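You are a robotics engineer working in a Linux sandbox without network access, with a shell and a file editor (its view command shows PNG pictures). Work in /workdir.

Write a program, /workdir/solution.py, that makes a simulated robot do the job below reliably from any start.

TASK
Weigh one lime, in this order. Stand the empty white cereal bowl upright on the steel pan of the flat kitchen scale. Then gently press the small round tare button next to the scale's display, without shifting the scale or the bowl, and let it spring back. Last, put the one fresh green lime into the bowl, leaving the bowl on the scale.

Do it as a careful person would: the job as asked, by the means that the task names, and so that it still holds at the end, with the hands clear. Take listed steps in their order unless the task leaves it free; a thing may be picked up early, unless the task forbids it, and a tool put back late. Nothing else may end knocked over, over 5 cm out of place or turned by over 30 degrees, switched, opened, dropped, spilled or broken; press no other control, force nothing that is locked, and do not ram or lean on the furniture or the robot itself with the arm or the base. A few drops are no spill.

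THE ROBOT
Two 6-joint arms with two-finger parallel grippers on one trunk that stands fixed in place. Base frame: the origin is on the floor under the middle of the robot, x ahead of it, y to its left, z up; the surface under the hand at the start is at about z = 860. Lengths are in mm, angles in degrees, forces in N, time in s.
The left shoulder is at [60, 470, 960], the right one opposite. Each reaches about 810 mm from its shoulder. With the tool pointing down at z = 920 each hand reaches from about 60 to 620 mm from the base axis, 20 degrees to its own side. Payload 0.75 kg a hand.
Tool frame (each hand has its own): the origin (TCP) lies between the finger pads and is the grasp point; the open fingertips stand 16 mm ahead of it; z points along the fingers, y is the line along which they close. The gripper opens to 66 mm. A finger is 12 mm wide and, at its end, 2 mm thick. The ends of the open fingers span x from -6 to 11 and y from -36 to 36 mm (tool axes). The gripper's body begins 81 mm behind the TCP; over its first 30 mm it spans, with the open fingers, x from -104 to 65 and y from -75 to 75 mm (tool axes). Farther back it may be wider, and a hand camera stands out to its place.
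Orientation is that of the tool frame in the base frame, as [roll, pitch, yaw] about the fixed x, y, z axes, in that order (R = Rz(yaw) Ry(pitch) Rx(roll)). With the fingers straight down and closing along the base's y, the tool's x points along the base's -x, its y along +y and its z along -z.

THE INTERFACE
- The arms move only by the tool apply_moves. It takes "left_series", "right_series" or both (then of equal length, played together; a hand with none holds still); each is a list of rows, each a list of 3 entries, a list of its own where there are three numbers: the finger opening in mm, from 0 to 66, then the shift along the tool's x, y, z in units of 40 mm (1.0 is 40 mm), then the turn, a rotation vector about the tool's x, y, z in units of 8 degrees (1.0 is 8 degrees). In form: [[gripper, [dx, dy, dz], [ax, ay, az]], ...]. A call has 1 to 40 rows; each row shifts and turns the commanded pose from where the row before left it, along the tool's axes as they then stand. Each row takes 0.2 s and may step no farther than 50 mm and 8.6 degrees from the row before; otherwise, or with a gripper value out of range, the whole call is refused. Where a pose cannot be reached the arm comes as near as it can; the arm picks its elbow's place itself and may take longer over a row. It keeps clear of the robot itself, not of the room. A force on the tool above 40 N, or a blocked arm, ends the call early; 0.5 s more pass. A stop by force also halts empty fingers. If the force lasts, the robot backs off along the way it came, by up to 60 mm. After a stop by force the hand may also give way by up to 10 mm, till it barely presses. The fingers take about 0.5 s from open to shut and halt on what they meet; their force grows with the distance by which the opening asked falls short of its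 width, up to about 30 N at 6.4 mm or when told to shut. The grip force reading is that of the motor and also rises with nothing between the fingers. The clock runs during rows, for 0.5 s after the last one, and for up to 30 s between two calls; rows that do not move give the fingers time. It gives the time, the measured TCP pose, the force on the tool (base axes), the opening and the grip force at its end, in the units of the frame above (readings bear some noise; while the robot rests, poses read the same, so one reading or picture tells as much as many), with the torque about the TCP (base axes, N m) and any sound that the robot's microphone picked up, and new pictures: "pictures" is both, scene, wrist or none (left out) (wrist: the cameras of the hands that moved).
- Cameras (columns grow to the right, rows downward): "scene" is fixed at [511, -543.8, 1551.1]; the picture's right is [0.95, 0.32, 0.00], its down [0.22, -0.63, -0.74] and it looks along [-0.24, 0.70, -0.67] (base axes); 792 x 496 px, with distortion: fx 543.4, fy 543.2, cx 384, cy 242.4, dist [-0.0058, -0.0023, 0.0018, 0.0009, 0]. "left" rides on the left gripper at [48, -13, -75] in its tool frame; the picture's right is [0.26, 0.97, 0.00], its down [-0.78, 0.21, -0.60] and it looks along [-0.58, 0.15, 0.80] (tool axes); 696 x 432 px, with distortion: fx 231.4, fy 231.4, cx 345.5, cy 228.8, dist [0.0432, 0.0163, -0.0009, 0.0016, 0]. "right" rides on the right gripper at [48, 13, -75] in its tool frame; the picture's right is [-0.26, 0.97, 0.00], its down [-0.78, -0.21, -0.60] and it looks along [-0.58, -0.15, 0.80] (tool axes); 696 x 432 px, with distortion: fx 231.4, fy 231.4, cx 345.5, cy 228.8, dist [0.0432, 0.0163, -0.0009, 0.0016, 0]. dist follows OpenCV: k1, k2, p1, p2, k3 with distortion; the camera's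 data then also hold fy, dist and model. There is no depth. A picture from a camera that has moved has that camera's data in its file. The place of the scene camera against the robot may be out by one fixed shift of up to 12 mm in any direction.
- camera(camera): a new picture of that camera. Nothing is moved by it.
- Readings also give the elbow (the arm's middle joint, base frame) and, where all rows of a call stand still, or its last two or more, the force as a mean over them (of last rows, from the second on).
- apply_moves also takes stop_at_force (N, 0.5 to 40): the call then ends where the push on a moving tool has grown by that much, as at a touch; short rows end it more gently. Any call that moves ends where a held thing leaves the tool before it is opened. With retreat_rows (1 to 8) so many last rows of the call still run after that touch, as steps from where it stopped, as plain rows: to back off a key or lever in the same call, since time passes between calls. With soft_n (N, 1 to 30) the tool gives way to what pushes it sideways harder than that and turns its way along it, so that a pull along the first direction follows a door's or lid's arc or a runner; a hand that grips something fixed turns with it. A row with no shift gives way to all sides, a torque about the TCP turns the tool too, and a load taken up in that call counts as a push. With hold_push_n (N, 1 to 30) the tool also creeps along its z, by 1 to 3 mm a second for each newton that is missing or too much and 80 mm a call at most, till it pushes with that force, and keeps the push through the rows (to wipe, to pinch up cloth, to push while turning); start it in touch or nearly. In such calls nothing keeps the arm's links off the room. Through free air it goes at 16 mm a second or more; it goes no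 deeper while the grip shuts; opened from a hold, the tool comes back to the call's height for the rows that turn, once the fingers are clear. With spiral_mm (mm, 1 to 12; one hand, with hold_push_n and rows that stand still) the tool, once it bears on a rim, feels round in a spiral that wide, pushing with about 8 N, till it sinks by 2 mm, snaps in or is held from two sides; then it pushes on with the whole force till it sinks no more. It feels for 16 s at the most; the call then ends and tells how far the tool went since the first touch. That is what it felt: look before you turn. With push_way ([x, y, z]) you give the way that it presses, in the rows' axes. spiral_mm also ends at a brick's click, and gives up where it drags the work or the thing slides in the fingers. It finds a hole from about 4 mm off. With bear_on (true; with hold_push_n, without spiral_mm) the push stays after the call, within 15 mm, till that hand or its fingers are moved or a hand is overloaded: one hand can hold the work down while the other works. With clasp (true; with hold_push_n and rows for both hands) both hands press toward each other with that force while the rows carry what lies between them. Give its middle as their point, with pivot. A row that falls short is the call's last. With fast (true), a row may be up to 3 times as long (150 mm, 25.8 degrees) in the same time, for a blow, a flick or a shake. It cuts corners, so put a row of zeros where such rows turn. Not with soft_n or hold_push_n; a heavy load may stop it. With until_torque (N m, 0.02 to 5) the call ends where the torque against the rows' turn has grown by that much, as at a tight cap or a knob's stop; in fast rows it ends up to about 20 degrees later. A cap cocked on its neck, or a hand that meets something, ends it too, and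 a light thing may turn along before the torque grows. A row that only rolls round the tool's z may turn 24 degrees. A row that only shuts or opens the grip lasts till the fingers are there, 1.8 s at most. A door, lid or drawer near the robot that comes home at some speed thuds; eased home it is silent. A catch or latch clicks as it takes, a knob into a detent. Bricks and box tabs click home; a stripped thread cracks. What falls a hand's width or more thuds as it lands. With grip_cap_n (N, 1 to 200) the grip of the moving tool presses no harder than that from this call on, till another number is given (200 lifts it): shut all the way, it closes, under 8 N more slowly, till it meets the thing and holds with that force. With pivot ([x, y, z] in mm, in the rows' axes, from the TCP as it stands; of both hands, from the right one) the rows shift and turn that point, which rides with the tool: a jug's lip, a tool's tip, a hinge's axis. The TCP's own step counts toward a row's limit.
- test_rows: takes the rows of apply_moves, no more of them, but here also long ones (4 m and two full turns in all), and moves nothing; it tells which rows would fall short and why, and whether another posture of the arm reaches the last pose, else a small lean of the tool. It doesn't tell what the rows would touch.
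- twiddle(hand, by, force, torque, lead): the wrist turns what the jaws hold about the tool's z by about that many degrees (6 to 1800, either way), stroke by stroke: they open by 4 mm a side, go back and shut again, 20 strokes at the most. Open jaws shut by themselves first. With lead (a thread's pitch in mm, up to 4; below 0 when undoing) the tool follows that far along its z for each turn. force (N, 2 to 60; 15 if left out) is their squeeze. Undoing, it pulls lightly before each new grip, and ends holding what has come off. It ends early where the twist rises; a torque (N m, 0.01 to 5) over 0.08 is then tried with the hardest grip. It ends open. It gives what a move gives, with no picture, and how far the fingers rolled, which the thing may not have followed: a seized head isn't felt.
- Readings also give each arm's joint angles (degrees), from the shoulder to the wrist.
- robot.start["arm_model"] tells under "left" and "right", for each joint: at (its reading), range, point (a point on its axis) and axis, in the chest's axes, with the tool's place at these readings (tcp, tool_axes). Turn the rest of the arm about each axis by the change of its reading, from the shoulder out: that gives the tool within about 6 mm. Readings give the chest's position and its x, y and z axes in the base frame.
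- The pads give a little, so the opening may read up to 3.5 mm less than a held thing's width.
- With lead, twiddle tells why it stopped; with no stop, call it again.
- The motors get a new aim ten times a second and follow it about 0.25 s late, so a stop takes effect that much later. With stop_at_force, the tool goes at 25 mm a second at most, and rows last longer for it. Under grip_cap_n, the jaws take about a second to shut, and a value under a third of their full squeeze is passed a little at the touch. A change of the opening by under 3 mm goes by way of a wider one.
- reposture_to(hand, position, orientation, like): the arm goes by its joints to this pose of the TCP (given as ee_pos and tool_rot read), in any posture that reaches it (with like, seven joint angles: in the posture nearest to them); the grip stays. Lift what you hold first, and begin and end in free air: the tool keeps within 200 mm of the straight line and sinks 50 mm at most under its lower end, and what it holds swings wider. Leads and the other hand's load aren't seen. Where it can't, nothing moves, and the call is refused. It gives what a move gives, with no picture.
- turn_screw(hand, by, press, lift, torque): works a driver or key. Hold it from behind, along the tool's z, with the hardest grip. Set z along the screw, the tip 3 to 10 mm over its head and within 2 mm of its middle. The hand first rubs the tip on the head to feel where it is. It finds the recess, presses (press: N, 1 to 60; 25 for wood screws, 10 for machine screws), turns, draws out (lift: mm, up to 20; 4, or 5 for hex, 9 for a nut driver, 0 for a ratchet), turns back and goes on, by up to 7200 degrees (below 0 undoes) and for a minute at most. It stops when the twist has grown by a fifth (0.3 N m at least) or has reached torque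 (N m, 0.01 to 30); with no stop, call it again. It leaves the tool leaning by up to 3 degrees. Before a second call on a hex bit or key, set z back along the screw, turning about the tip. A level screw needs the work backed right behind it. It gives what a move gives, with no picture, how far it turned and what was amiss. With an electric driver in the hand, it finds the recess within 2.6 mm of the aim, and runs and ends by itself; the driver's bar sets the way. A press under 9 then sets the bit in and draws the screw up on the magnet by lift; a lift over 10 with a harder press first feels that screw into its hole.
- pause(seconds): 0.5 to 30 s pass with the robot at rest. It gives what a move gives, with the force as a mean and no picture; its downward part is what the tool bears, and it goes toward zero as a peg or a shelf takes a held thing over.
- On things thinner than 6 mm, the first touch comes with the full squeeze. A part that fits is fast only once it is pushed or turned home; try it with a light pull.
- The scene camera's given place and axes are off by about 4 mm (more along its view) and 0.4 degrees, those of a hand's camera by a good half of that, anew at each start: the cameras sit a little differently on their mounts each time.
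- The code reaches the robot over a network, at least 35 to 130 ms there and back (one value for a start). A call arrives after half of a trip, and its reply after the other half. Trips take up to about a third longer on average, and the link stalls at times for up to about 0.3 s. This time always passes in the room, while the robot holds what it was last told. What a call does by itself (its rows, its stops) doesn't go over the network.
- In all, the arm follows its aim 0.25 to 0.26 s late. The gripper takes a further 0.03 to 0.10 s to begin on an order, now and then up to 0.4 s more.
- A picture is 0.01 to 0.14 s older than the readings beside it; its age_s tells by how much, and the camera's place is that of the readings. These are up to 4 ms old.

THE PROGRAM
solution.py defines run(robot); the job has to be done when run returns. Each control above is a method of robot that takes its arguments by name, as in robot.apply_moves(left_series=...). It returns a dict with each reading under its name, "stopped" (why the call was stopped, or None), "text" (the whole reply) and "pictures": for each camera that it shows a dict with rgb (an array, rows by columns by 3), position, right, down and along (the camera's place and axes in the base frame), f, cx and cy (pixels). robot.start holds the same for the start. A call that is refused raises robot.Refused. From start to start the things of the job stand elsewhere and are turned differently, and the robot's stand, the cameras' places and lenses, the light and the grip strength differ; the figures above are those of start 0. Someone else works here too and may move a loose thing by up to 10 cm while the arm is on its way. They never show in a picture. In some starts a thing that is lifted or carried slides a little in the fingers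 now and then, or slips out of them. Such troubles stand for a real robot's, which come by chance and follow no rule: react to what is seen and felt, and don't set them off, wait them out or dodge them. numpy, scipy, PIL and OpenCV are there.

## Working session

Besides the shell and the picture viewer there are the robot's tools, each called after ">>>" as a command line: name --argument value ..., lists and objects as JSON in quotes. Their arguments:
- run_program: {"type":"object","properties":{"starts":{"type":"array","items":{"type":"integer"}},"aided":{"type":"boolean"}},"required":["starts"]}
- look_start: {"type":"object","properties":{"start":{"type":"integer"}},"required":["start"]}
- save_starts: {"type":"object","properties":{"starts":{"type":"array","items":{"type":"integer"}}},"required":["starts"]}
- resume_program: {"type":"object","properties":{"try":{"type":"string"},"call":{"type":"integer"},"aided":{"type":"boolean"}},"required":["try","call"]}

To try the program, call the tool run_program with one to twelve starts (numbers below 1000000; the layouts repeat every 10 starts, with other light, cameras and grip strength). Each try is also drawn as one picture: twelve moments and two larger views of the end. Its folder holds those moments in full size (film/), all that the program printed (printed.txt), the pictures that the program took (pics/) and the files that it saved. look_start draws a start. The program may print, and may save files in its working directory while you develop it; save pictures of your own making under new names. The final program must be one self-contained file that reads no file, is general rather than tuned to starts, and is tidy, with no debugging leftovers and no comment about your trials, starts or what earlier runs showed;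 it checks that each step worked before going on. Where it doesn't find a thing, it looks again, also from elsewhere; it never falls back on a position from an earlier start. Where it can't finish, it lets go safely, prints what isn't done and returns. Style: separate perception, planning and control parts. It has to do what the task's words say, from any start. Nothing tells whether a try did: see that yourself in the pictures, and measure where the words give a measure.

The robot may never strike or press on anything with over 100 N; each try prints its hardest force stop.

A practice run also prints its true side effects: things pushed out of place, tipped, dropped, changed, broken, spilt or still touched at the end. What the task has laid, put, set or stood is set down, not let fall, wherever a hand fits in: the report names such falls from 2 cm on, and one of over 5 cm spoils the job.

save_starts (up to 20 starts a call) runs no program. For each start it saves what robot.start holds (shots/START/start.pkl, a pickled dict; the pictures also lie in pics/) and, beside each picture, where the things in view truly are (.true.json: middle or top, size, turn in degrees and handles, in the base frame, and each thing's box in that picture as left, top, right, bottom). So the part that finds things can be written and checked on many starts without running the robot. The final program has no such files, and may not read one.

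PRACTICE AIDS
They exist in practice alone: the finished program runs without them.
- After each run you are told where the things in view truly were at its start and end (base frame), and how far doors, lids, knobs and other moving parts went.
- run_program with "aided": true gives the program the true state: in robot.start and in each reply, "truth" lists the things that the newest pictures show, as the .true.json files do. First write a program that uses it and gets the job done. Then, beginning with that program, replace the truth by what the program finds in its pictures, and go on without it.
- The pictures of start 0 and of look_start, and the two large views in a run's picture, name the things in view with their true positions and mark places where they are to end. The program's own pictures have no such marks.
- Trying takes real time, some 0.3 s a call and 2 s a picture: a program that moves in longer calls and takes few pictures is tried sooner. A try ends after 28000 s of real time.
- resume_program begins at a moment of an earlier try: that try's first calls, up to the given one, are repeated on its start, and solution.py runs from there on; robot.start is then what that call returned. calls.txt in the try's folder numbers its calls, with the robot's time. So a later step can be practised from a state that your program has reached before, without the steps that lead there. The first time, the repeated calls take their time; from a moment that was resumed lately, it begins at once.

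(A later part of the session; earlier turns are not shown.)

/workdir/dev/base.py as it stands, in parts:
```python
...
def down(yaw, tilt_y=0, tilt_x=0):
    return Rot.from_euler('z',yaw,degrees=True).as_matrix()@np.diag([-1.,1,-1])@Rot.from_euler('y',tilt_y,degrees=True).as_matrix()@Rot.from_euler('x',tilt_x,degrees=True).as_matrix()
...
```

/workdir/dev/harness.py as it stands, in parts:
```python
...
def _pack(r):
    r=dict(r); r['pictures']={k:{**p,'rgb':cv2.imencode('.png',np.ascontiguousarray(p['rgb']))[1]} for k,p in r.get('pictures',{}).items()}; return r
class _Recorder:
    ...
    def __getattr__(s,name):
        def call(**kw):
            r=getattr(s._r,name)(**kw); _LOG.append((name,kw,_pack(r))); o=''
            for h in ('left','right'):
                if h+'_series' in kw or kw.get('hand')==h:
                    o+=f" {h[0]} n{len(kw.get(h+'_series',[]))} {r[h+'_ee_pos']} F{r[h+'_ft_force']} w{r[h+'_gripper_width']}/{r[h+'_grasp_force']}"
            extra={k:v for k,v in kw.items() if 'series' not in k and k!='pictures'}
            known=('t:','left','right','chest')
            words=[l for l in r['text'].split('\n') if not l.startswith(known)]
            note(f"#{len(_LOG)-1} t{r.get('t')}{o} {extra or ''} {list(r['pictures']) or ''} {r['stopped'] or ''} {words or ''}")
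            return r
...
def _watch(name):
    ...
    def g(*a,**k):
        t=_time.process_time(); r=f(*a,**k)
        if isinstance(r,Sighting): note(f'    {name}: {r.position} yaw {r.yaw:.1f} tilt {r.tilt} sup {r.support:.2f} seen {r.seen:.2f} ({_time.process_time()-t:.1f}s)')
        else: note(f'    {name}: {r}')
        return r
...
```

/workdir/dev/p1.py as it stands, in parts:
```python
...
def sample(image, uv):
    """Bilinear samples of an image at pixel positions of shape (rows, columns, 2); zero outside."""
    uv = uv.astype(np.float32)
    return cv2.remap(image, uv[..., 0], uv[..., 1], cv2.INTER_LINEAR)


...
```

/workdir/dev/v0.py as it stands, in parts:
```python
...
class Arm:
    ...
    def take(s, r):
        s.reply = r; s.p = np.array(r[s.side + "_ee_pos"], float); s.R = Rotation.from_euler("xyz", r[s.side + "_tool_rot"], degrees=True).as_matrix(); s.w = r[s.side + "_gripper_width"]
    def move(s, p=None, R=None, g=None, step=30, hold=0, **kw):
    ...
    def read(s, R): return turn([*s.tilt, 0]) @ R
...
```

View /tmp/m.png

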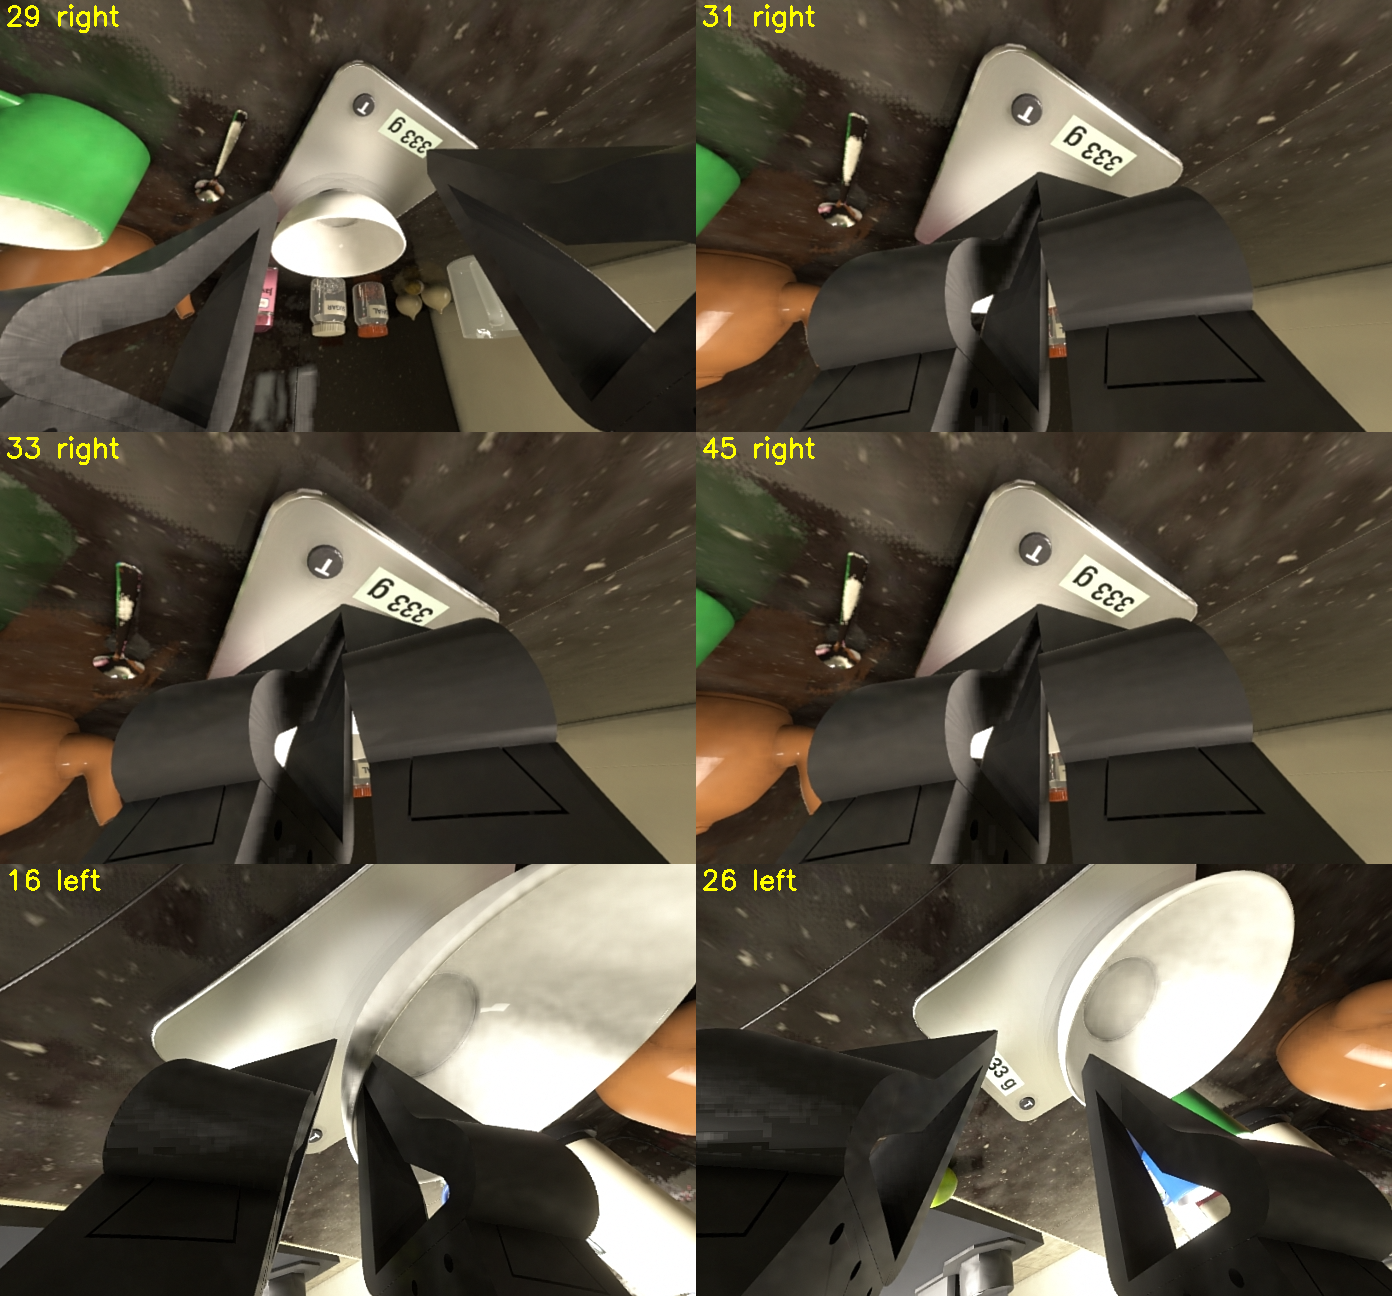

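```bash
cd /workdir/dev; cat > sol.py <<'EOF'
"""Weighs a lime: stands the bowl on the scale, presses tare, and lays the lime in the bowl.

The scene camera finds the things and tells which step is due; the hand cameras guide each approach.
Lengths are in mm and angles in degrees, in the robot's base frame.
"""
import copy
import math
from dataclasses import dataclass, field, replace

import cv2
import numpy as np
from scipy.spatial.transform import Rotation

# ----------------------------------------------------------------------------------------------------
# Shapes and geometry
# ----------------------------------------------------------------------------------------------------

UP = np.array([0.0, 0.0, 1.0])
COUNTER_Z = 860.0
WORK_CENTRE = np.array([450.0, 0.0, COUNTER_Z])
WORK_RADIUS = 420.0

# The scale's origin is the middle of its top; x points away from the display.
SCALE_HALF = (110.0, 85.0)
SCALE_HEIGHT = 18.0
SCALE_CORNER = 21.0
PLATE_THICKNESS = 4.0
PAN_CENTRE = np.array([18.0, 0.0, 0.0])
DISPLAY_CENTRE = np.array([-86.0, 0.0, 0.0])
DISPLAY_HALF = (12.0, 30.0)
ZERO_TEXT_WIDTH = 31.0
BUTTON_TOP = np.array([-86.0, -55.0, 3.0])
BUTTON_RADIUS = 9.0

# The bowl's origin is the middle of its rim; its wall is given as (radius, height).
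BOWL_RADIUS = 74.5
BOWL_HEIGHT = 68.0
BOWL_WALL = np.array([(75, 0), (73, -10), (70, -20), (65.5, -30), (59.5, -40), (51, -50), (39, -60), (33, -68)])
WALL_SLOPE = 20.0

LIME_RADII = np.array([28.5, 24.0, 23.5])
LIME_DEPTH_IN_BOWL = 37.0

# Points of the hand are in the tool frame; a finger's y counts outward from its pad.
SHOULDERS = {"left": np.array([60.0, 470.0, 960.0]), "right": np.array([60.0, -470.0, 960.0])}
WRIST = np.array([0.0, 0.0, -200.0])
FINGERS_DOWN = np.diag([-1.0, 1.0, -1.0])
FULL_OPENING = 66.0
FINGER_IN_VIEW = np.array([(11, 0, 16), (-6, 0, 16), (11, 3, 16), (-6, 3, 16), (22, 0, -35), (22, 23, -35),
                           (25, 24, -45), (25, 0, -45), (20, 24, -58), (-6, 0, -40), (-6, 0, -70)], float)


def turn(*vector):
    return Rotation.from_rotvec(vector, degrees=True).as_matrix()


def unit(v):
    return v / np.maximum(np.linalg.norm(v, axis=-1, keepdims=True), 1e-9)


def level(heading):
    angle = np.radians(heading)
    return np.stack([np.cos(angle), np.sin(angle), np.zeros_like(angle)], -1)


def gap(a, b):
    """The level distance between two points."""
    return float(np.linalg.norm((a - b)[:2]))


def wrapped(angle, period=360.0):
    return (angle + period / 2) % period - period / 2


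@dataclass
class Pose:
    """A frame, turned by yaw about the vertical and then by slant, a rotation vector about a level axis."""
    position: np.ndarray
    yaw: float = 0.0
    slant: np.ndarray = field(default_factory=lambda: np.zeros(2))

    @property
    def axes(self):
        return turn(*self.slant, 0) @ turn(0, 0, self.yaw)

    def place(self, local):
        return local @ self.axes.T + self.position

    def local(self, points):
        return (points - self.position) @ self.axes

    def shifted(self, by):
        return replace(self, position=self.position + by)


class HandPose(Pose):
    """A tool frame; with no slant the fingers point straight down."""

    @classmethod
    def from_axes(cls, position, axes, near_yaw):
        upright = axes @ FINGERS_DOWN
        slant = math.degrees(math.acos(min(upright[2, 2], 1.0))) * unit(np.cross(UP, upright[:, 2]))
        ahead = turn(*slant).T @ upright[:, 0]
        yaw = near_yaw + wrapped(math.degrees(math.atan2(ahead[1], ahead[0])) - near_yaw)
        return cls(position, yaw, slant[:2])

    @property
    def axes(self):
        return super().axes @ FINGERS_DOWN

    def backed(self, distance):
        return self.shifted(-distance * self.axes[:, 2])

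    def tilted(self, tilt):
        return HandPose.from_axes(self.position, turn(*tilt, 0) @ self.axes, self.yaw)

    def toward(self, other, share):
        pairs = ((self.position, other.position), (self.yaw, other.yaw), (self.slant, other.slant))
        return HandPose(*(a + share * (b - a) for a, b in pairs))


def over_scale(point, scale):
    return bool(np.all(np.abs(scale.local(point)[:2]) < SCALE_HALF))


# ----------------------------------------------------------------------------------------------------
# Perception
# ----------------------------------------------------------------------------------------------------

@dataclass
class Sighting(Pose):
    """A thing's pose in a view, with the hand's tilt that goes with it.

    seen is the share of its outline that is in view, support the share of that which lies on edges.
    """
    tilt: np.ndarray = field(default_factory=lambda: np.zeros(2))
    support: float = 0.0
    seen: float = 0.0


def sample(image, uv):
    """Bilinear samples of an image at pixel positions of shape (rows, columns, 2); zero outside."""
    uv = uv.astype(np.float32)
    return cv2.remap(image, uv[..., 0], uv[..., 1], cv2.INTER_LINEAR)


class View:
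    """A picture with its camera.

    A hand is truly tilted some degrees against its reading. Things are placed in a frame that is level
    and agrees with the reading at the TCP; that tilt is fitted along with their poses.
    """

    def __init__(self, picture, hand=None):
        self.rgb = picture["rgb"][..., :3].astype(np.float32) / 255
        self.lab = cv2.cvtColor(cv2.GaussianBlur(self.rgb, (0, 0), 0.7), cv2.COLOR_RGB2Lab)
        self.free = np.ones(self.rgb.shape[:2], np.float32)
        self.origin = np.array(picture["position"], float)
        self.axes = Rotation.from_matrix(np.transpose([picture[k] for k in ("right", "down", "along")])).as_matrix()
        self.focal = np.array([picture["f"], picture.get("fy", picture["f"])], float)
        self.centre = np.array([picture["cx"], picture["cy"]], float)
        self.dist = np.array(picture.get("dist", np.zeros(5)), float)
        self.pivot, self.tilt, self.tilt_doubt, self.height_doubt = self.origin, np.zeros(2), 0.01, 0.5
        if hand is not None:
            self.pivot, self.tilt, self.tilt_doubt, self.height_doubt = hand.reading.position, hand.tilt, hand.doubt, 8.0
            for side in (-1, 1):
                uv = self._pixels(hand.reading.place((FINGER_IN_VIEW + [0, hand.opening / 2, 0]) * [1, side, 1]))
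                self._hide(np.vstack([uv, uv + [0, 600]]))

    def _hide(self, uv, margin=8):
        hull = cv2.convexHull(np.clip(uv, -3000, 3000).astype(np.int32))
        cv2.fillConvexPoly(self.free, hull, 0)
        cv2.polylines(self.free, [hull], True, 0, 2 * margin)

    def _pixels(self, points):
        q = (points - self.origin) @ self.axes
        xy = q[..., :2] / np.maximum(q[..., 2:], 1.0)
        xy = xy * np.minimum(1.0, 2.5 / np.maximum(np.linalg.norm(xy, axis=-1, keepdims=True), 1e-9))
        x, y = xy[..., 0], xy[..., 1]
        k1, k2, p1, p2, k3 = self.dist
        r2 = x * x + y * y
        gain = 1 + r2 * (k1 + r2 * (k2 + r2 * k3))
        bent = np.stack([x * gain + 2 * p1 * x * y + p2 * (r2 + 2 * x * x),
                         y * gain + 2 * p2 * x * y + p1 * (r2 + 2 * y * y)], -1)
        return bent * self.focal + self.centre

    @property
    def eye(self):
        return (self.origin - self.pivot) @ turn(*self.tilt, 0) + self.pivot

    def project(self, points, tilt=None):
        tilt = self.tilt if tilt is None else tilt
        return self._pixels((points - self.pivot) @ turn(*tilt, 0).T + self.pivot)

    def point_at(self, pixel, height):
        """Where the ray of a pixel comes down to a height."""
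        bent = ((np.array(pixel) - self.centre) / self.focal).reshape(1, 1, 2)
        ray = self.axes @ np.append(cv2.undistortPoints(bent, np.eye(3), self.dist), 1) @ turn(*self.tilt, 0)
        return self.eye + ray * (height - self.eye[2]) / min(ray[2], -0.01)

    def pixels_per_mm(self, points):
        return self.focal[0] / np.maximum((points - self.origin) @ self.axes[:, 2], 30.0)

    def shows(self, uv):
        return sample(self.free, uv) > 0.99

    def without(self, points):
        """This view with the hull of some points masked out."""
        other = copy.copy(self)
        other.free = self.free.copy()
        other._hide(self.project(points), margin=3)
        return other


# An outline is a function of the eye's place in the thing's frame; it gives edge points and their tangents.

def rounded_box(centre, half, radius, step):
    points, tangents = [], []
    for quarter, signs in enumerate([(1, 1), (-1, 1), (-1, -1), (1, -1)]):
        corner = centre + np.append(np.subtract(half, radius) * signs, 0)
        arc = round(radius * math.pi / 2 / step)
        for angle in 90 * (quarter + (np.arange(arc) + 0.5) / max(arc, 1)):
            points.append(corner + radius * level(angle))
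            tangents.append(level(angle + 90))
        length = 2 * (half[quarter % 2] - radius)
        straight = round(length / step)
        for run_length in length * (np.arange(straight) + 0.5) / max(straight, 1):
            tangents.append(level(90.0 * quarter + 180))
            points.append(corner + radius * level(90.0 * quarter + 90) + run_length * tangents[-1])
    return np.array([points, tangents])


SCALE_EDGE = rounded_box(-1.5 * UP, SCALE_HALF, SCALE_CORNER, 5.0)
SCALE_MARKS = np.hstack([rounded_box(DISPLAY_CENTRE, DISPLAY_HALF, 0.0, 3.0),
                         rounded_box(BUTTON_TOP - 1.5 * UP, (BUTTON_RADIUS,) * 2, BUTTON_RADIUS, 2.0)])
BOWL_RIM = rounded_box(np.zeros(3), (BOWL_RADIUS,) * 2, BOWL_RADIUS, 4.0)
BOWL_SURFACE = np.vstack([radius * level(np.arange(0.0, 360, 15)) + height * UP for radius, height in BOWL_WALL])


def scale_outline(eye):
    """Where a side of the plate faces the eye, its lower edge is the one that stands out."""
    points, tangents = SCALE_EDGE
    facing = np.sum((eye - points) * np.cross(tangents, UP), 1) > 0
    return np.hstack([[points - PLATE_THICKNESS * np.outer(facing, UP), tangents], SCALE_MARKS])


def bowl_outline(_eye):
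    return BOWL_RIM


def lime_outline(eye):
    """The silhouette of an ellipsoid: that of a unit sphere, stretched."""
    eye = eye / LIME_RADII
    near = 1 / max(eye @ eye, 1.1)
    across = np.linalg.svd(eye[None])[2][1:]
    angles = np.arange(0.0, 360, 6)
    points = near * eye + math.sqrt(1 - near) * level(angles)[:, :2] @ across
    return points * LIME_RADII, unit(level(angles + 90)[:, :2] @ across * LIME_RADII)


def find_edges(view, uv, normals, reach):
    """The offset along each normal to the likeliest edge, and that edge's contrast."""
    offsets = np.arange(-reach - 1, reach + 1.25, 0.5)
    line = uv[:, None] + normals[:, None] * offsets[:, None]
    along = normals[:, None, ::-1] * [-1, 1]
    before, on, after = (sample(view.lab, line + k * along) for k in (-1.5, 0, 1.5))
    profile = (before + on + after) / 3
    across = np.linalg.norm(profile[:, 4:] - profile[:, :-4], axis=-1) / 2
    sideways = np.linalg.norm(after - before, axis=-1)[:, 2:-2] / 3
    clear = view.shows(line)
    contrast = np.maximum(across - sideways, 0) * (clear[:, 4:] & clear[:, :-4])
    offsets = offsets[2:-2]
    padded = np.pad(contrast, ((0, 0), (1, 1)), constant_values=np.inf)
    peaks = (contrast >= padded[:, :-2]) & (contrast >= padded[:, 2:])
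    best = (peaks * np.sqrt(contrast) * np.exp(-0.5 * (offsets / reach) ** 2)).argmax(1)
    rows = np.arange(len(uv))
    low, mid, high = (contrast[rows, np.clip(best + k, 0, len(offsets) - 1)] for k in (-1, 0, 1))
    shift = 0.25 * (high - low) / np.maximum(2 * mid - low - high, 1e-3)
    return offsets[best] + np.clip(shift, -0.25, 0.25), mid * peaks[rows, best]


def fit_outline(view, outline, guess, yaw_doubt, tilt_doubt, reach):
    """Draws an outline onto the picture's edges, starting reach pixels wide and narrowing down."""
    def pose(v):
        return Pose(v[:3], v[3], v[4:6])

    def pixels(v, local):
        return view.project(pose(v).place(local), v[6:])

    v = anchor = np.r_[guess.position, guess.yaw, guess.slant, view.tilt]
    slanting = np.any(np.abs(guess.slant) > 1)
    height_doubt, slant_doubt = (8.0, 6.0) if slanting else (view.height_doubt, 0.01)
    stiffness = np.array([50, 50, height_doubt, yaw_doubt, slant_doubt, slant_doubt, tilt_doubt, tilt_doubt]) ** -2.0
    for width in np.geomspace(reach, 2.5, 5):
        points, tangents = outline(pose(v).local(view.eye))
        slack = 0.6 * view.pixels_per_mm(pose(v).place(points))
        uv = pixels(v, points)
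        normals = unit(pixels(v, points + 0.5 * tangents) - uv)[:, ::-1] * [-1, 1]
        offset, contrast = find_edges(view, uv, normals, width + np.median(slack))
        target = uv + offset[:, None] * normals
        trust = 0.1 * np.clip(contrast / 3.0, 0, 1) ** 2
        for _ in range(3):
            now = pixels(v, points)
            miss = np.sum((target - now) * normals, 1)
            slope = np.stack([np.sum((pixels(v + 0.05 * e, points) - now) * normals, 1) / 0.05 for e in np.eye(8)], 1)
            weight = trust / (1 + (miss / (0.3 * width + 0.5 * slack)) ** 2) ** 2
            v = v + np.linalg.solve(slope.T @ (slope * weight[:, None]) + np.diag(stiffness),
                                    slope.T @ (weight * miss) + stiffness * (anchor - v))
    visible = view.shows(pixels(v, points)[None])[0]
    hits = visible & (np.abs(miss) < 1.1 + slack) & (contrast > 1.0)
    return Sighting(v[:3], v[3], v[4:6], v[6:], hits.sum() / max(visible.sum(), 1), visible.mean())


def laid_flat(view, plane, half, cell):
    """The picture laid onto the xy plane of a pose: its colours, which cells are seen, and their places."""
    xs, ys = (np.arange(-h, h + cell / 2, cell) for h in half)
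    grid = plane.place(np.stack(np.broadcast_arrays(xs[:, None], ys[None, :], 0.0), -1))
    uv = view.project(grid)
    return sample(view.lab, uv), view.shows(uv), grid


def search_outline(view, outline, around, radius, yaws):
    """The best few poses for a flat outline within radius of a pose, by matching edge directions."""
    points, tangents = outline(1000 * UP)
    cell = 2.0 if radius < 100 else 3.0
    middle = math.ceil(np.linalg.norm(points, axis=1).max() / cell) + 1
    flat, valid, grid = laid_flat(view, Pose(around.position, 0, around.slant), [radius + middle * cell] * 2, cell)
    gx, gy = np.gradient(cv2.GaussianBlur(flat, (0, 0), 0.8), axis=(0, 1))
    doubled = np.sum((gx + 1j * gy) ** 2, -1) * cv2.erode(valid.astype(np.uint8), np.ones((5, 5)))
    doubled /= np.abs(doubled) + 3.0 ** 2
    fields = [cv2.GaussianBlur(part.astype(np.float32), (0, 0), 1.2) for part in (doubled.real, doubled.imag)]
    best, best_yaw = np.full(valid.shape, -1.0), np.zeros(valid.shape)
    for yaw in yaws:
        cells = np.rint((points @ turn(0, 0, -yaw))[:, :2] / cell).astype(int) + middle
        wanted = -(tangents @ turn(0, 0, -yaw) @ [1, 1j, 0]) ** 2 / len(points)
        score = 0
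        for image, values in zip(fields, (wanted.real, wanted.imag)):
            kernel = np.zeros((2 * middle + 1,) * 2, np.float32)
            np.add.at(kernel, tuple(cells.T), values)
            score = score + cv2.filter2D(image, -1, kernel, borderType=cv2.BORDER_CONSTANT)
        best_yaw[score > best] = yaw
        best = np.maximum(best, score)
    best[np.linalg.norm(grid - around.position, axis=-1) > radius] = -1
    found = []
    for _ in range(3):
        peak = np.unravel_index(best.argmax(), best.shape)
        found.append(Pose(grid[peak], best_yaw[peak], around.slant))
        best[np.linalg.norm(grid - grid[peak], axis=-1) < 10] = -1
    return found


def best_of(sightings, support=0.68, seen=0.3):
    good = [s for s in sightings if s is not None and s.support >= support and s.seen >= seen]
    return max(good, key=lambda s: (s.support - 0.4) * s.seen, default=None)


def match(view, outline, around, radius, yaws=(0.0,)):
    """The sighting of a flat outline within radius of a pose, or None."""
    reach = np.clip(3 + 4 * view.pixels_per_mm(around.position), 6, 12)
    fits = [fit_outline(view, outline, guess, 10.0 if len(yaws) > 1 else 0.01, view.tilt_doubt, reach)
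            for guess in search_outline(view, outline, around, radius, yaws)]
    return best_of(fit for fit in fits
                   if abs(fit.position[2] - around.position[2]) < 28 and np.linalg.norm(fit.tilt) < 9)


def track_scale(view, last):
    return match(view, scale_outline, last, 60, last.yaw + np.arange(-9, 10, 3))


def track_bowl(view, last):
    return match(view, bowl_outline, last, 90)


def find_scale(view, last):
    everywhere = Pose(WORK_CENTRE + SCALE_HEIGHT * UP)
    nearby = last and track_scale(view, replace(last, position=np.append(last.position[:2], everywhere.position[2])))
    return nearby or match(view, scale_outline, everywhere, WORK_RADIUS, np.arange(-180, 180, 4))


def find_bowls(view):
    """Sightings of the bowl's rim: upright on the counter or the scale, or else leaning between the two."""
    def search(rise, slant):
        return match(view, bowl_outline, Pose(WORK_CENTRE + (BOWL_HEIGHT + rise) * UP, 0, slant), WORK_RADIUS)

    upright = [bowl for bowl in (search(rise, np.zeros(2)) for rise in (0, SCALE_HEIGHT)) if bowl]
    if best_of(upright, support=0.8):
        return upright
    leaning = best_of((search(SCALE_HEIGHT / 2, 13 * level(way)[:2]) for way in np.arange(0.0, 360, 45)), 0.8)
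    return [leaning] if leaning and np.linalg.norm(leaning.slant) > 6 else upright


def find_scale_and_bowl(view, last_scale):
    """Both sightings, either of which may be None; what the bowl stands on settles its height."""
    bowls = find_bowls(view)
    bowl = best_of(bowls)
    scale = find_scale(view.without(bowl.place(BOWL_SURFACE)) if bowl else view, last_scale)
    ground = scale or last_scale
    if ground and bowl:
        rim_z = COUNTER_Z + BOWL_HEIGHT + SCALE_HEIGHT * over_scale(bowl.position, ground)
        bowl = min((b for b in bowls if gap(b.position, bowl.position) < 40), key=lambda b: abs(b.position[2] - rim_z))
    return scale, bowl


def lime_patches(view):
    """The middle pixels of the strongly yellow-green patches, largest first."""
    hue, saturation, value = np.moveaxis(cv2.cvtColor(cv2.GaussianBlur(view.rgb, (0, 0), 0.8), cv2.COLOR_RGB2HSV), -1, 0)
    chroma = saturation * value * ((hue > 52) & (hue < 100) & (saturation > 0.3))
    mask = cv2.morphologyEx((chroma > 0.16).astype(np.uint8), cv2.MORPH_OPEN, np.ones((3, 3)))
    _, labels, stats, _ = cv2.connectedComponentsWithStats(mask)
    middles = []
    for label in 1 + np.argsort(-stats[1:, cv2.CC_STAT_AREA])[:4]:
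        patch = labels == label
        strong = np.percentile(chroma[patch], 85)
        if patch.sum() >= 60 and strong > 0.25:
            middles.append(cv2.minEnclosingCircle(np.argwhere(patch & (chroma > 0.5 * strong))[:, ::-1].copy())[0])
    return middles


def match_lime(view, guesses):
    fits = [fit_outline(view, lime_outline, Pose(guess, yaw), 60.0, 0.01, 3 + 7 * view.pixels_per_mm(guess))
            for guess in guesses for yaw in (0.0, 60.0, 120.0)]
    return best_of(fits, support=0.6, seen=0.4)


def track_lime(view, last):
    guesses = (view.point_at(pixel, last.position[2]) for pixel in lime_patches(view))
    return match_lime(view, [guess for guess in guesses if gap(guess, last.position) < 130])


def find_lime(view, scale, bowl):
    """The lime where it rests: in the bowl, on the scale or on the counter."""
    def resting_place(pixel):
        in_bowl = view.point_at(pixel, bowl.position[2] - LIME_DEPTH_IN_BOWL)
        on_scale = view.point_at(pixel, COUNTER_Z + SCALE_HEIGHT + LIME_RADII[2])
        if gap(in_bowl, bowl.position) < 45:
            return in_bowl
        return on_scale if over_scale(on_scale, scale) else view.point_at(pixel, COUNTER_Z + LIME_RADII[2])

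    guesses = map(resting_place, lime_patches(view))
    return match_lime(view, [guess for guess in guesses if gap(guess, WORK_CENTRE) < 1.4 * WORK_RADIUS])


def reads_zero(view, scale):
    """Whether the display's text is as short as a lone zero with its unit; None where it can't be read."""
    cell = 0.5
    display = Pose(scale.place(DISPLAY_CENTRE), scale.yaw)
    flat, valid, _ = laid_flat(view, display, np.subtract(DISPLAY_HALF, 2.5), cell)
    light = flat[..., 0]
    paper, ink = np.percentile(light, [80, 3])
    columns = np.flatnonzero((light < (paper + ink) / 2).sum(0) >= 3)
    if valid.mean() < 0.9 or paper - ink < 15 or len(columns) < 10:
        return None
    return bool(np.ptp(columns) * cell < 1.2 * ZERO_TEXT_WIDTH)


# ----------------------------------------------------------------------------------------------------
# Planning
# ----------------------------------------------------------------------------------------------------

EASY_STRETCH = 588.0
FULL_STRETCH = 599.0
MAX_SPIN = 160.0
TCP = np.zeros(3)
LIME_IN_HAND = np.array([3.0, 0.0, 6.0])
RIM_GRIP_RADIUS = 69.0
RIM_GRIP_DEPTH = 11.0
LIME_RELEASE_GAP = 4.0


def bearing(side, point):
    x, y, _ = point - SHOULDERS[side]
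    return math.degrees(math.atan2(y, x))


def outward(side):
    return 1 if side == "left" else -1


def reaching(side, target, held, lean, spin, swing=0.0):
    """The pose that brings the tool point held to the target, the fingers leaning away from the shoulder.

    With no spin the camera is on the shoulder's side; swing turns the whole hand about the vertical.
    """
    heading = bearing(side, target) + swing
    pose = HandPose(np.zeros(3), heading - spin, lean * level(heading - 90)[:2])
    return pose.shifted(target - pose.place(held))


def reachable(hand, pose):
    return np.linalg.norm(pose.tilted(hand.tilt).place(WRIST) - SHOULDERS[hand.side]) <= EASY_STRETCH


def within_reach(side, pose):
    """The pose, drawn toward the shoulder as far as the arm's length asks."""
    offset = pose.place(WRIST) - SHOULDERS[side]
    excess = math.hypot(*offset[:2]) - math.sqrt(max(FULL_STRETCH ** 2 - offset[2] ** 2, 0))
    return pose.shifted(-max(excess, 0) * unit(offset * [1, 1, 0]))


def best_side(*needs):
    """The arm with the least far to reach, for (point, extra length that its pose asks) pairs."""
    return min(SHOULDERS, key=lambda side: max(gap(point, SHOULDERS[side]) + extra for point, extra in needs))


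def parking_pose(side):
    return HandPose(np.array([265.0, 320.0 * outward(side), 1120.0]), -90.0 * outward(side))


def lookout_poses(side):
    places = (((330, 160), 0), ((400, 20), 0), ((380, 300), 40), ((330, 160), -70), ((330, 160), 70))
    return [reaching(side, np.array([x, y * outward(side), 1090.0]), TCP, 10, spin * outward(side))
            for (x, y), spin in places]


def hand_points(opening):
    """Points on the fingers, the camera and the face of the gripper's body."""
    sections = np.array([[(x, side * (opening / 2 + y), z) for x in xs for y in (0, thickness) for side in (-1, 1)]
                         for z, xs, thickness in ((16, (-4, 10), 2), (-55, (-13, 32), 26), (-81, (-20, 32), 42))])
    fingers = [np.linspace(sections[0], sections[1], 10), np.linspace(sections[1], sections[2], 4)]
    camera = [(x, y, -66) for x in (42, 60) for y in (-22, 0, 22)]
    body = [(x, y, -81) for x in np.linspace(-104, 65, 9) for y in np.linspace(-75, 75, 8)]
    return np.vstack([*np.concatenate(fingers), camera, body])


def room_to_bowl(points, bowl):
    local = bowl.local(points)
    wall = np.concatenate([np.linspace(a, b, 3) for a, b in zip(BOWL_WALL, BOWL_WALL[1:])])
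    return np.linalg.norm(np.c_[np.hypot(local[:, 0], local[:, 1]), local[:, 2]][:, None] - wall, axis=-1).min()


def room_to_scale(points, scale):
    local = scale.local(points)
    return np.linalg.norm(np.maximum(np.c_[np.abs(local[:, :2]) - SCALE_HALF, local[:, 2]], 0), axis=1).min()


def swept(pose, points):
    """The hand's points along the last stretch of its way in."""
    return np.vstack([pose.backed(distance).place(points) for distance in (0, 20, 45)])


def plan_rim_grip(hand, bowl):
    """The fingers astride the bowl's wall on the shoulder's side, and along that wall."""
    target = bowl.place(-RIM_GRIP_RADIUS * level(bearing(hand.side, bowl.position)) - RIM_GRIP_DEPTH * UP)
    pose = reaching(hand.side, target, TCP, WALL_SLOPE, 90 * outward(hand.side))
    return replace(pose, slant=pose.slant + bowl.slant)


def plan_bowl_on_pan(hand, scale):
    return plan_rim_grip(hand, Pose(scale.place(PAN_CENTRE) + BOWL_HEIGHT * UP))


def carry_height(start, end, lime):
    """The aim's height for carrying the bowl: just over the scale, or over the lime where that is in the way."""
    in_the_way = lime and min(gap(point, lime.position) for point in np.linspace(start, end, 20)) < 100
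    return COUNTER_Z + BOWL_HEIGHT - RIM_GRIP_DEPTH + (90 if in_the_way else 55)


def plan_press(hand, scale, bowl):
    """The shut fingertips on the button, with the display in view and the hand clear of the bowl."""
    points, options = hand_points(0), []
    for lean in (22, 12, 30, 38, 46):
        for spin in (0, -40, 40, -80, 80):
            tip = np.array([4 + 4 * math.cos(math.radians(spin)), 0, 16])
            pose = reaching(hand.side, scale.place(BUTTON_TOP), tip, lean, spin)
            if reachable(hand, pose):
                room = room_to_bowl(swept(pose, points), bowl)
                options.append((min(room, 18) - abs(spin) / 10 - abs(lean - 22) / 4, pose))
    return max(options, key=lambda option: option[0], default=(0, None))[1]


def plan_lime_grip(hand, lime, scale, bowl):
    """A grip across the lime's short side that keeps the hand off the scale, the bowl and the ground."""
    points, options = hand_points(FULL_OPENING), []
    heading = bearing(hand.side, lime.position)
    for lean in (8, 0, 16, 24, 32, 40):
        for twist in np.arange(-180.0, 180, 15):
            spin = wrapped(heading - lime.yaw + twist)
            pose = reaching(hand.side, lime.position, LIME_IN_HAND, lean, spin)
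            pose = pose.shifted(max(lime.position[2] - LIME_RADII[2] + 9 - pose.place(points)[:, 2].min(), 0) * UP)
            if abs(spin) <= MAX_SPIN and reachable(hand, pose):
                way = swept(pose, points)
                room = min(room_to_bowl(way, bowl), room_to_scale(way, scale))
                lifted = pose.place(LIME_IN_HAND)[2] - lime.position[2]
                bother = abs(wrapped(twist, 180)) / 8 + abs(lean - 8) / 8 + abs(pose.yaw - hand.reading.yaw) / 60
                options.append((min(room, 20) - bother - lifted, pose))
    return max(options, key=lambda option: option[0], default=(0, None))[1]


def plan_lime_release(hand, bowl):
    """The lime just over the bowl's floor, the hand as upright as its reach allows.

    The fingers' slim side is turned to the near rim; a swing keeps the wrist's roll off its end stop.
    """
    target = bowl.position - (LIME_DEPTH_IN_BOWL - LIME_RELEASE_GAP) * UP
    way = math.copysign(1, bearing(hand.side, hand.reading.position) - hand.reading.yaw)
    poses = (reaching(hand.side, target, LIME_IN_HAND, lean, 180 * way, 10 * way) for lean in range(10, 50))
    return next((pose for pose in poses if reachable(hand, pose)), None)


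def stands_on_pan(bowl, scale, tolerance):
    return gap(bowl.position, scale.place(PAN_CENTRE)) < tolerance and np.linalg.norm(bowl.slant) < 6


def lies_in(lime, bowl):
    return lime is not None and gap(lime.position, bowl.position) < 45 and lime.position[2] < bowl.position[2]


# ----------------------------------------------------------------------------------------------------
# Control
# ----------------------------------------------------------------------------------------------------

MAX_ROWS = 40
JOINT_SLACK = 28.0
CLEAR_Z = 1025.0
LAG_LOW, LAG_HIGH = np.array([-9.0, -9.0, -28.0]), np.array([9.0, 9.0, 20.0])


class Setback(Exception):
    """Something went wrong that another attempt may mend."""


class Arm:
    """One arm. Its rows step a commanded pose, the aim, which the soft joints trail; so that aim is tracked."""

    def __init__(self, robot, side):
        self.robot, self.side = robot, side
        self.tilt, self.doubt = np.zeros(2), 4.0
        self.taken_from, self.held_width = None, 0.0
        self._take(robot.start, bearing(side, np.array(robot.start[side + "_ee_pos"])))
        self.aim, self.grip = self.reading, min(max(self.opening, 0.0), FULL_OPENING)

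    def _take(self, reply, near_yaw):
        axes = Rotation.from_euler("xyz", reply[self.side + "_tool_rot"], degrees=True).as_matrix()
        self.reading = HandPose.from_axes(np.array(reply[self.side + "_ee_pos"], float), axes, near_yaw)
        self.opening = reply[self.side + "_gripper_width"]
        self.reply = reply

    def _row(self, before, after):
        shift = before.local(after.position) / 40
        twist = Rotation.from_matrix(before.axes.T @ after.axes).as_rotvec(degrees=True) / 8
        return [float(self.grip), shift.tolist(), twist.tolist()]

    def _follow(self, aims, step=25.0, rest=0, pictures="none"):
        path = [self.aim]
        for aim in aims:
            start = path[-1]
            angle = math.hypot(aim.yaw - start.yaw, np.linalg.norm(aim.slant - start.slant))
            count = max(1, math.ceil(np.linalg.norm(aim.position - start.position) / step), math.ceil(angle / 7))
            path += [within_reach(self.side, start.toward(aim, (k + 1) / count)) for k in range(count)]
        path += [path[-1]] * rest
        for first in range(0, len(path) - 1, MAX_ROWS):
            part = path[first:first + MAX_ROWS + 1]
            rows = [self._row(before, after) for before, after in zip(part, part[1:])]
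            shown = pictures if first + MAX_ROWS + 1 >= len(path) else "none"
            reply = self.robot.apply_moves(**{self.side + "_series": rows}, pictures=shown)
            self._take(reply, bearing(self.side, part[-1].position) if reply["stopped"] else part[-1].yaw)
            if reply["stopped"]:
                self.aim = self.reading
                raise Setback(f"the {self.side} arm was stopped ({reply['stopped']})")
            lag = self.reading.position - part[-1].position
            self.aim = part[-1].shifted(lag - np.clip(lag, LAG_LOW, LAG_HIGH))
            if self.taken_from is not None and not self.holding:
                self.taken_from = None
                raise Setback(f"the {self.side} hand lost what it held")

    @property
    def holding(self):
        return self.taken_from is not None and self.opening > 0.3 * self.held_width

    @property
    def lag(self):
        return self.reading.position - self.aim.position

    def move(self, *poses, step=25.0):
        """Aims at the poses in turn; the hand ends up to a joint's slack off the last."""
        self._follow([pose.tilted(self.tilt) for pose in poses], step)

    def look(self, *poses, rest=2):
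        """Moves, comes to rest and takes a picture."""
        self._follow([pose.tilted(self.tilt) for pose in poses], rest=rest, pictures="wrist")
        return View(self.reply["pictures"][self.side], self)

    def learn_tilt(self, sighting):
        self.tilt, self.doubt = sighting.tilt, 1.5

    def settle(self, pose, tolerance=2.5):
        """Comes down to a pose, allowing for the lag and correcting what is left of it."""
        for _ in range(4):
            self.move(pose.shifted(-self.lag), step=12.0)
            miss = np.linalg.norm(pose.position - self.reading.position)
            if miss < tolerance:
                return
            if miss > 12 and self.lag[2] > 15:
                break
        if miss > 8:
            raise Setback(f"the {self.side} hand was held up on its way in")

    def sink(self, depth):
        self._follow([self.aim.shifted(-depth * UP)], rest=1)

    def touch_down(self, step, depth, give, until=lambda: False):
        """Sinks in steps until the hand lags by give more than it did in free air; tells whether it came to that."""
        free_lag = self.lag[2]
        for _ in range(math.ceil(depth / step)):
            self.sink(step)
            if until() or self.lag[2] > free_lag + give:
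                return True
        return False

    def set_grip(self, opening):
        self.grip = opening
        self._follow([], rest=3)

    def grasp(self, narrowest, widest):
        self.set_grip(0.0)
        if not narrowest < self.opening < widest:
            self.set_grip(min(self.opening + 30, FULL_OPENING))
            raise Setback(f"the {self.side} hand did not get a proper grip")
        self.taken_from, self.held_width = self.reading.tilted(-self.tilt), self.opening

    def release(self, opening):
        self.taken_from = None
        self.set_grip(opening)

    def withdraw(self, height=CLEAR_Z):
        """Backs out upward. The joints' slack is taken up first, or the hand would start off sideways."""
        if self.aim.position[2] < height:
            lifted = self.aim.shifted(min(JOINT_SLACK, height - self.aim.position[2]) * UP)
            back = -self.aim.axes[:, 2] / -self.aim.axes[2, 2] - UP
            way = UP + back * min(1.0, math.tan(math.radians(WALL_SLOPE)) / max(np.linalg.norm(back), 1e-6))
            self._follow([lifted, lifted.shifted((height - lifted.position[2]) * way)], step=18.0)

    def set_down(self, pose):
        """Lowers what is held until it is borne, about at the pose, and lets go of it."""
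        self.settle(pose.shifted(12 * UP), tolerance=4.0)
        self.touch_down(step=3.5, depth=45.0, give=5.0)
        self.release(min(self.opening + 30, FULL_OPENING))

    def put_back(self):
        """Returns what is held to where it was taken from."""
        home = self.taken_from
        height = max(self.aim.position[2], home.position[2] + 55)
        if gap(self.reading.position, home.position) > 15:
            self.withdraw(height if self.held_width < 30 else CLEAR_Z)
            self.move(home.shifted((self.aim.position[2] - home.position[2]) * UP))
        self.set_down(home)

    def park(self):
        goal = parking_pose(self.side)
        if np.linalg.norm(self.aim.position - goal.position) > 20:
            self.withdraw()
            self.grip = FULL_OPENING
            self.move(goal)


# ----------------------------------------------------------------------------------------------------
# The job
# ----------------------------------------------------------------------------------------------------

MAX_ROUNDS = 14
STEPS = ("the bowl is not standing on the scale", "the scale is not tared", "the lime is not in the bowl")


class Job:
    """Surveys the counter, does the first step that is not done, and so on until all is seen to be done."""

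    def __init__(self, robot):
        self.robot = robot
        self.arms = {side: Arm(robot, side) for side in SHOULDERS}
        self.scale = self.bowl = self.lime = None
        self.offsets = {side: np.zeros(3) for side in SHOULDERS}
        self.tared = False
        self.steps_done = 0

    def work(self):
        for _ in range(MAX_ROUNDS):
            try:
                self.clear_hands()
                self.survey()
                self.steps_done = self.count_steps_done()
                if self.steps_done == len(STEPS):
                    return
                (self.stand_bowl, self.press_tare, self.put_lime)[self.steps_done]()
            except (Setback, self.robot.Refused) as trouble:
                print(f"Setback: {trouble}.")

    def count_steps_done(self):
        if not stands_on_pan(self.bowl, self.scale, 35 if self.tared else 20):
            return 0
        if not self.tared:
            return 1
        return 3 if lies_in(self.lime, self.bowl) else 2

    def clear_hands(self):
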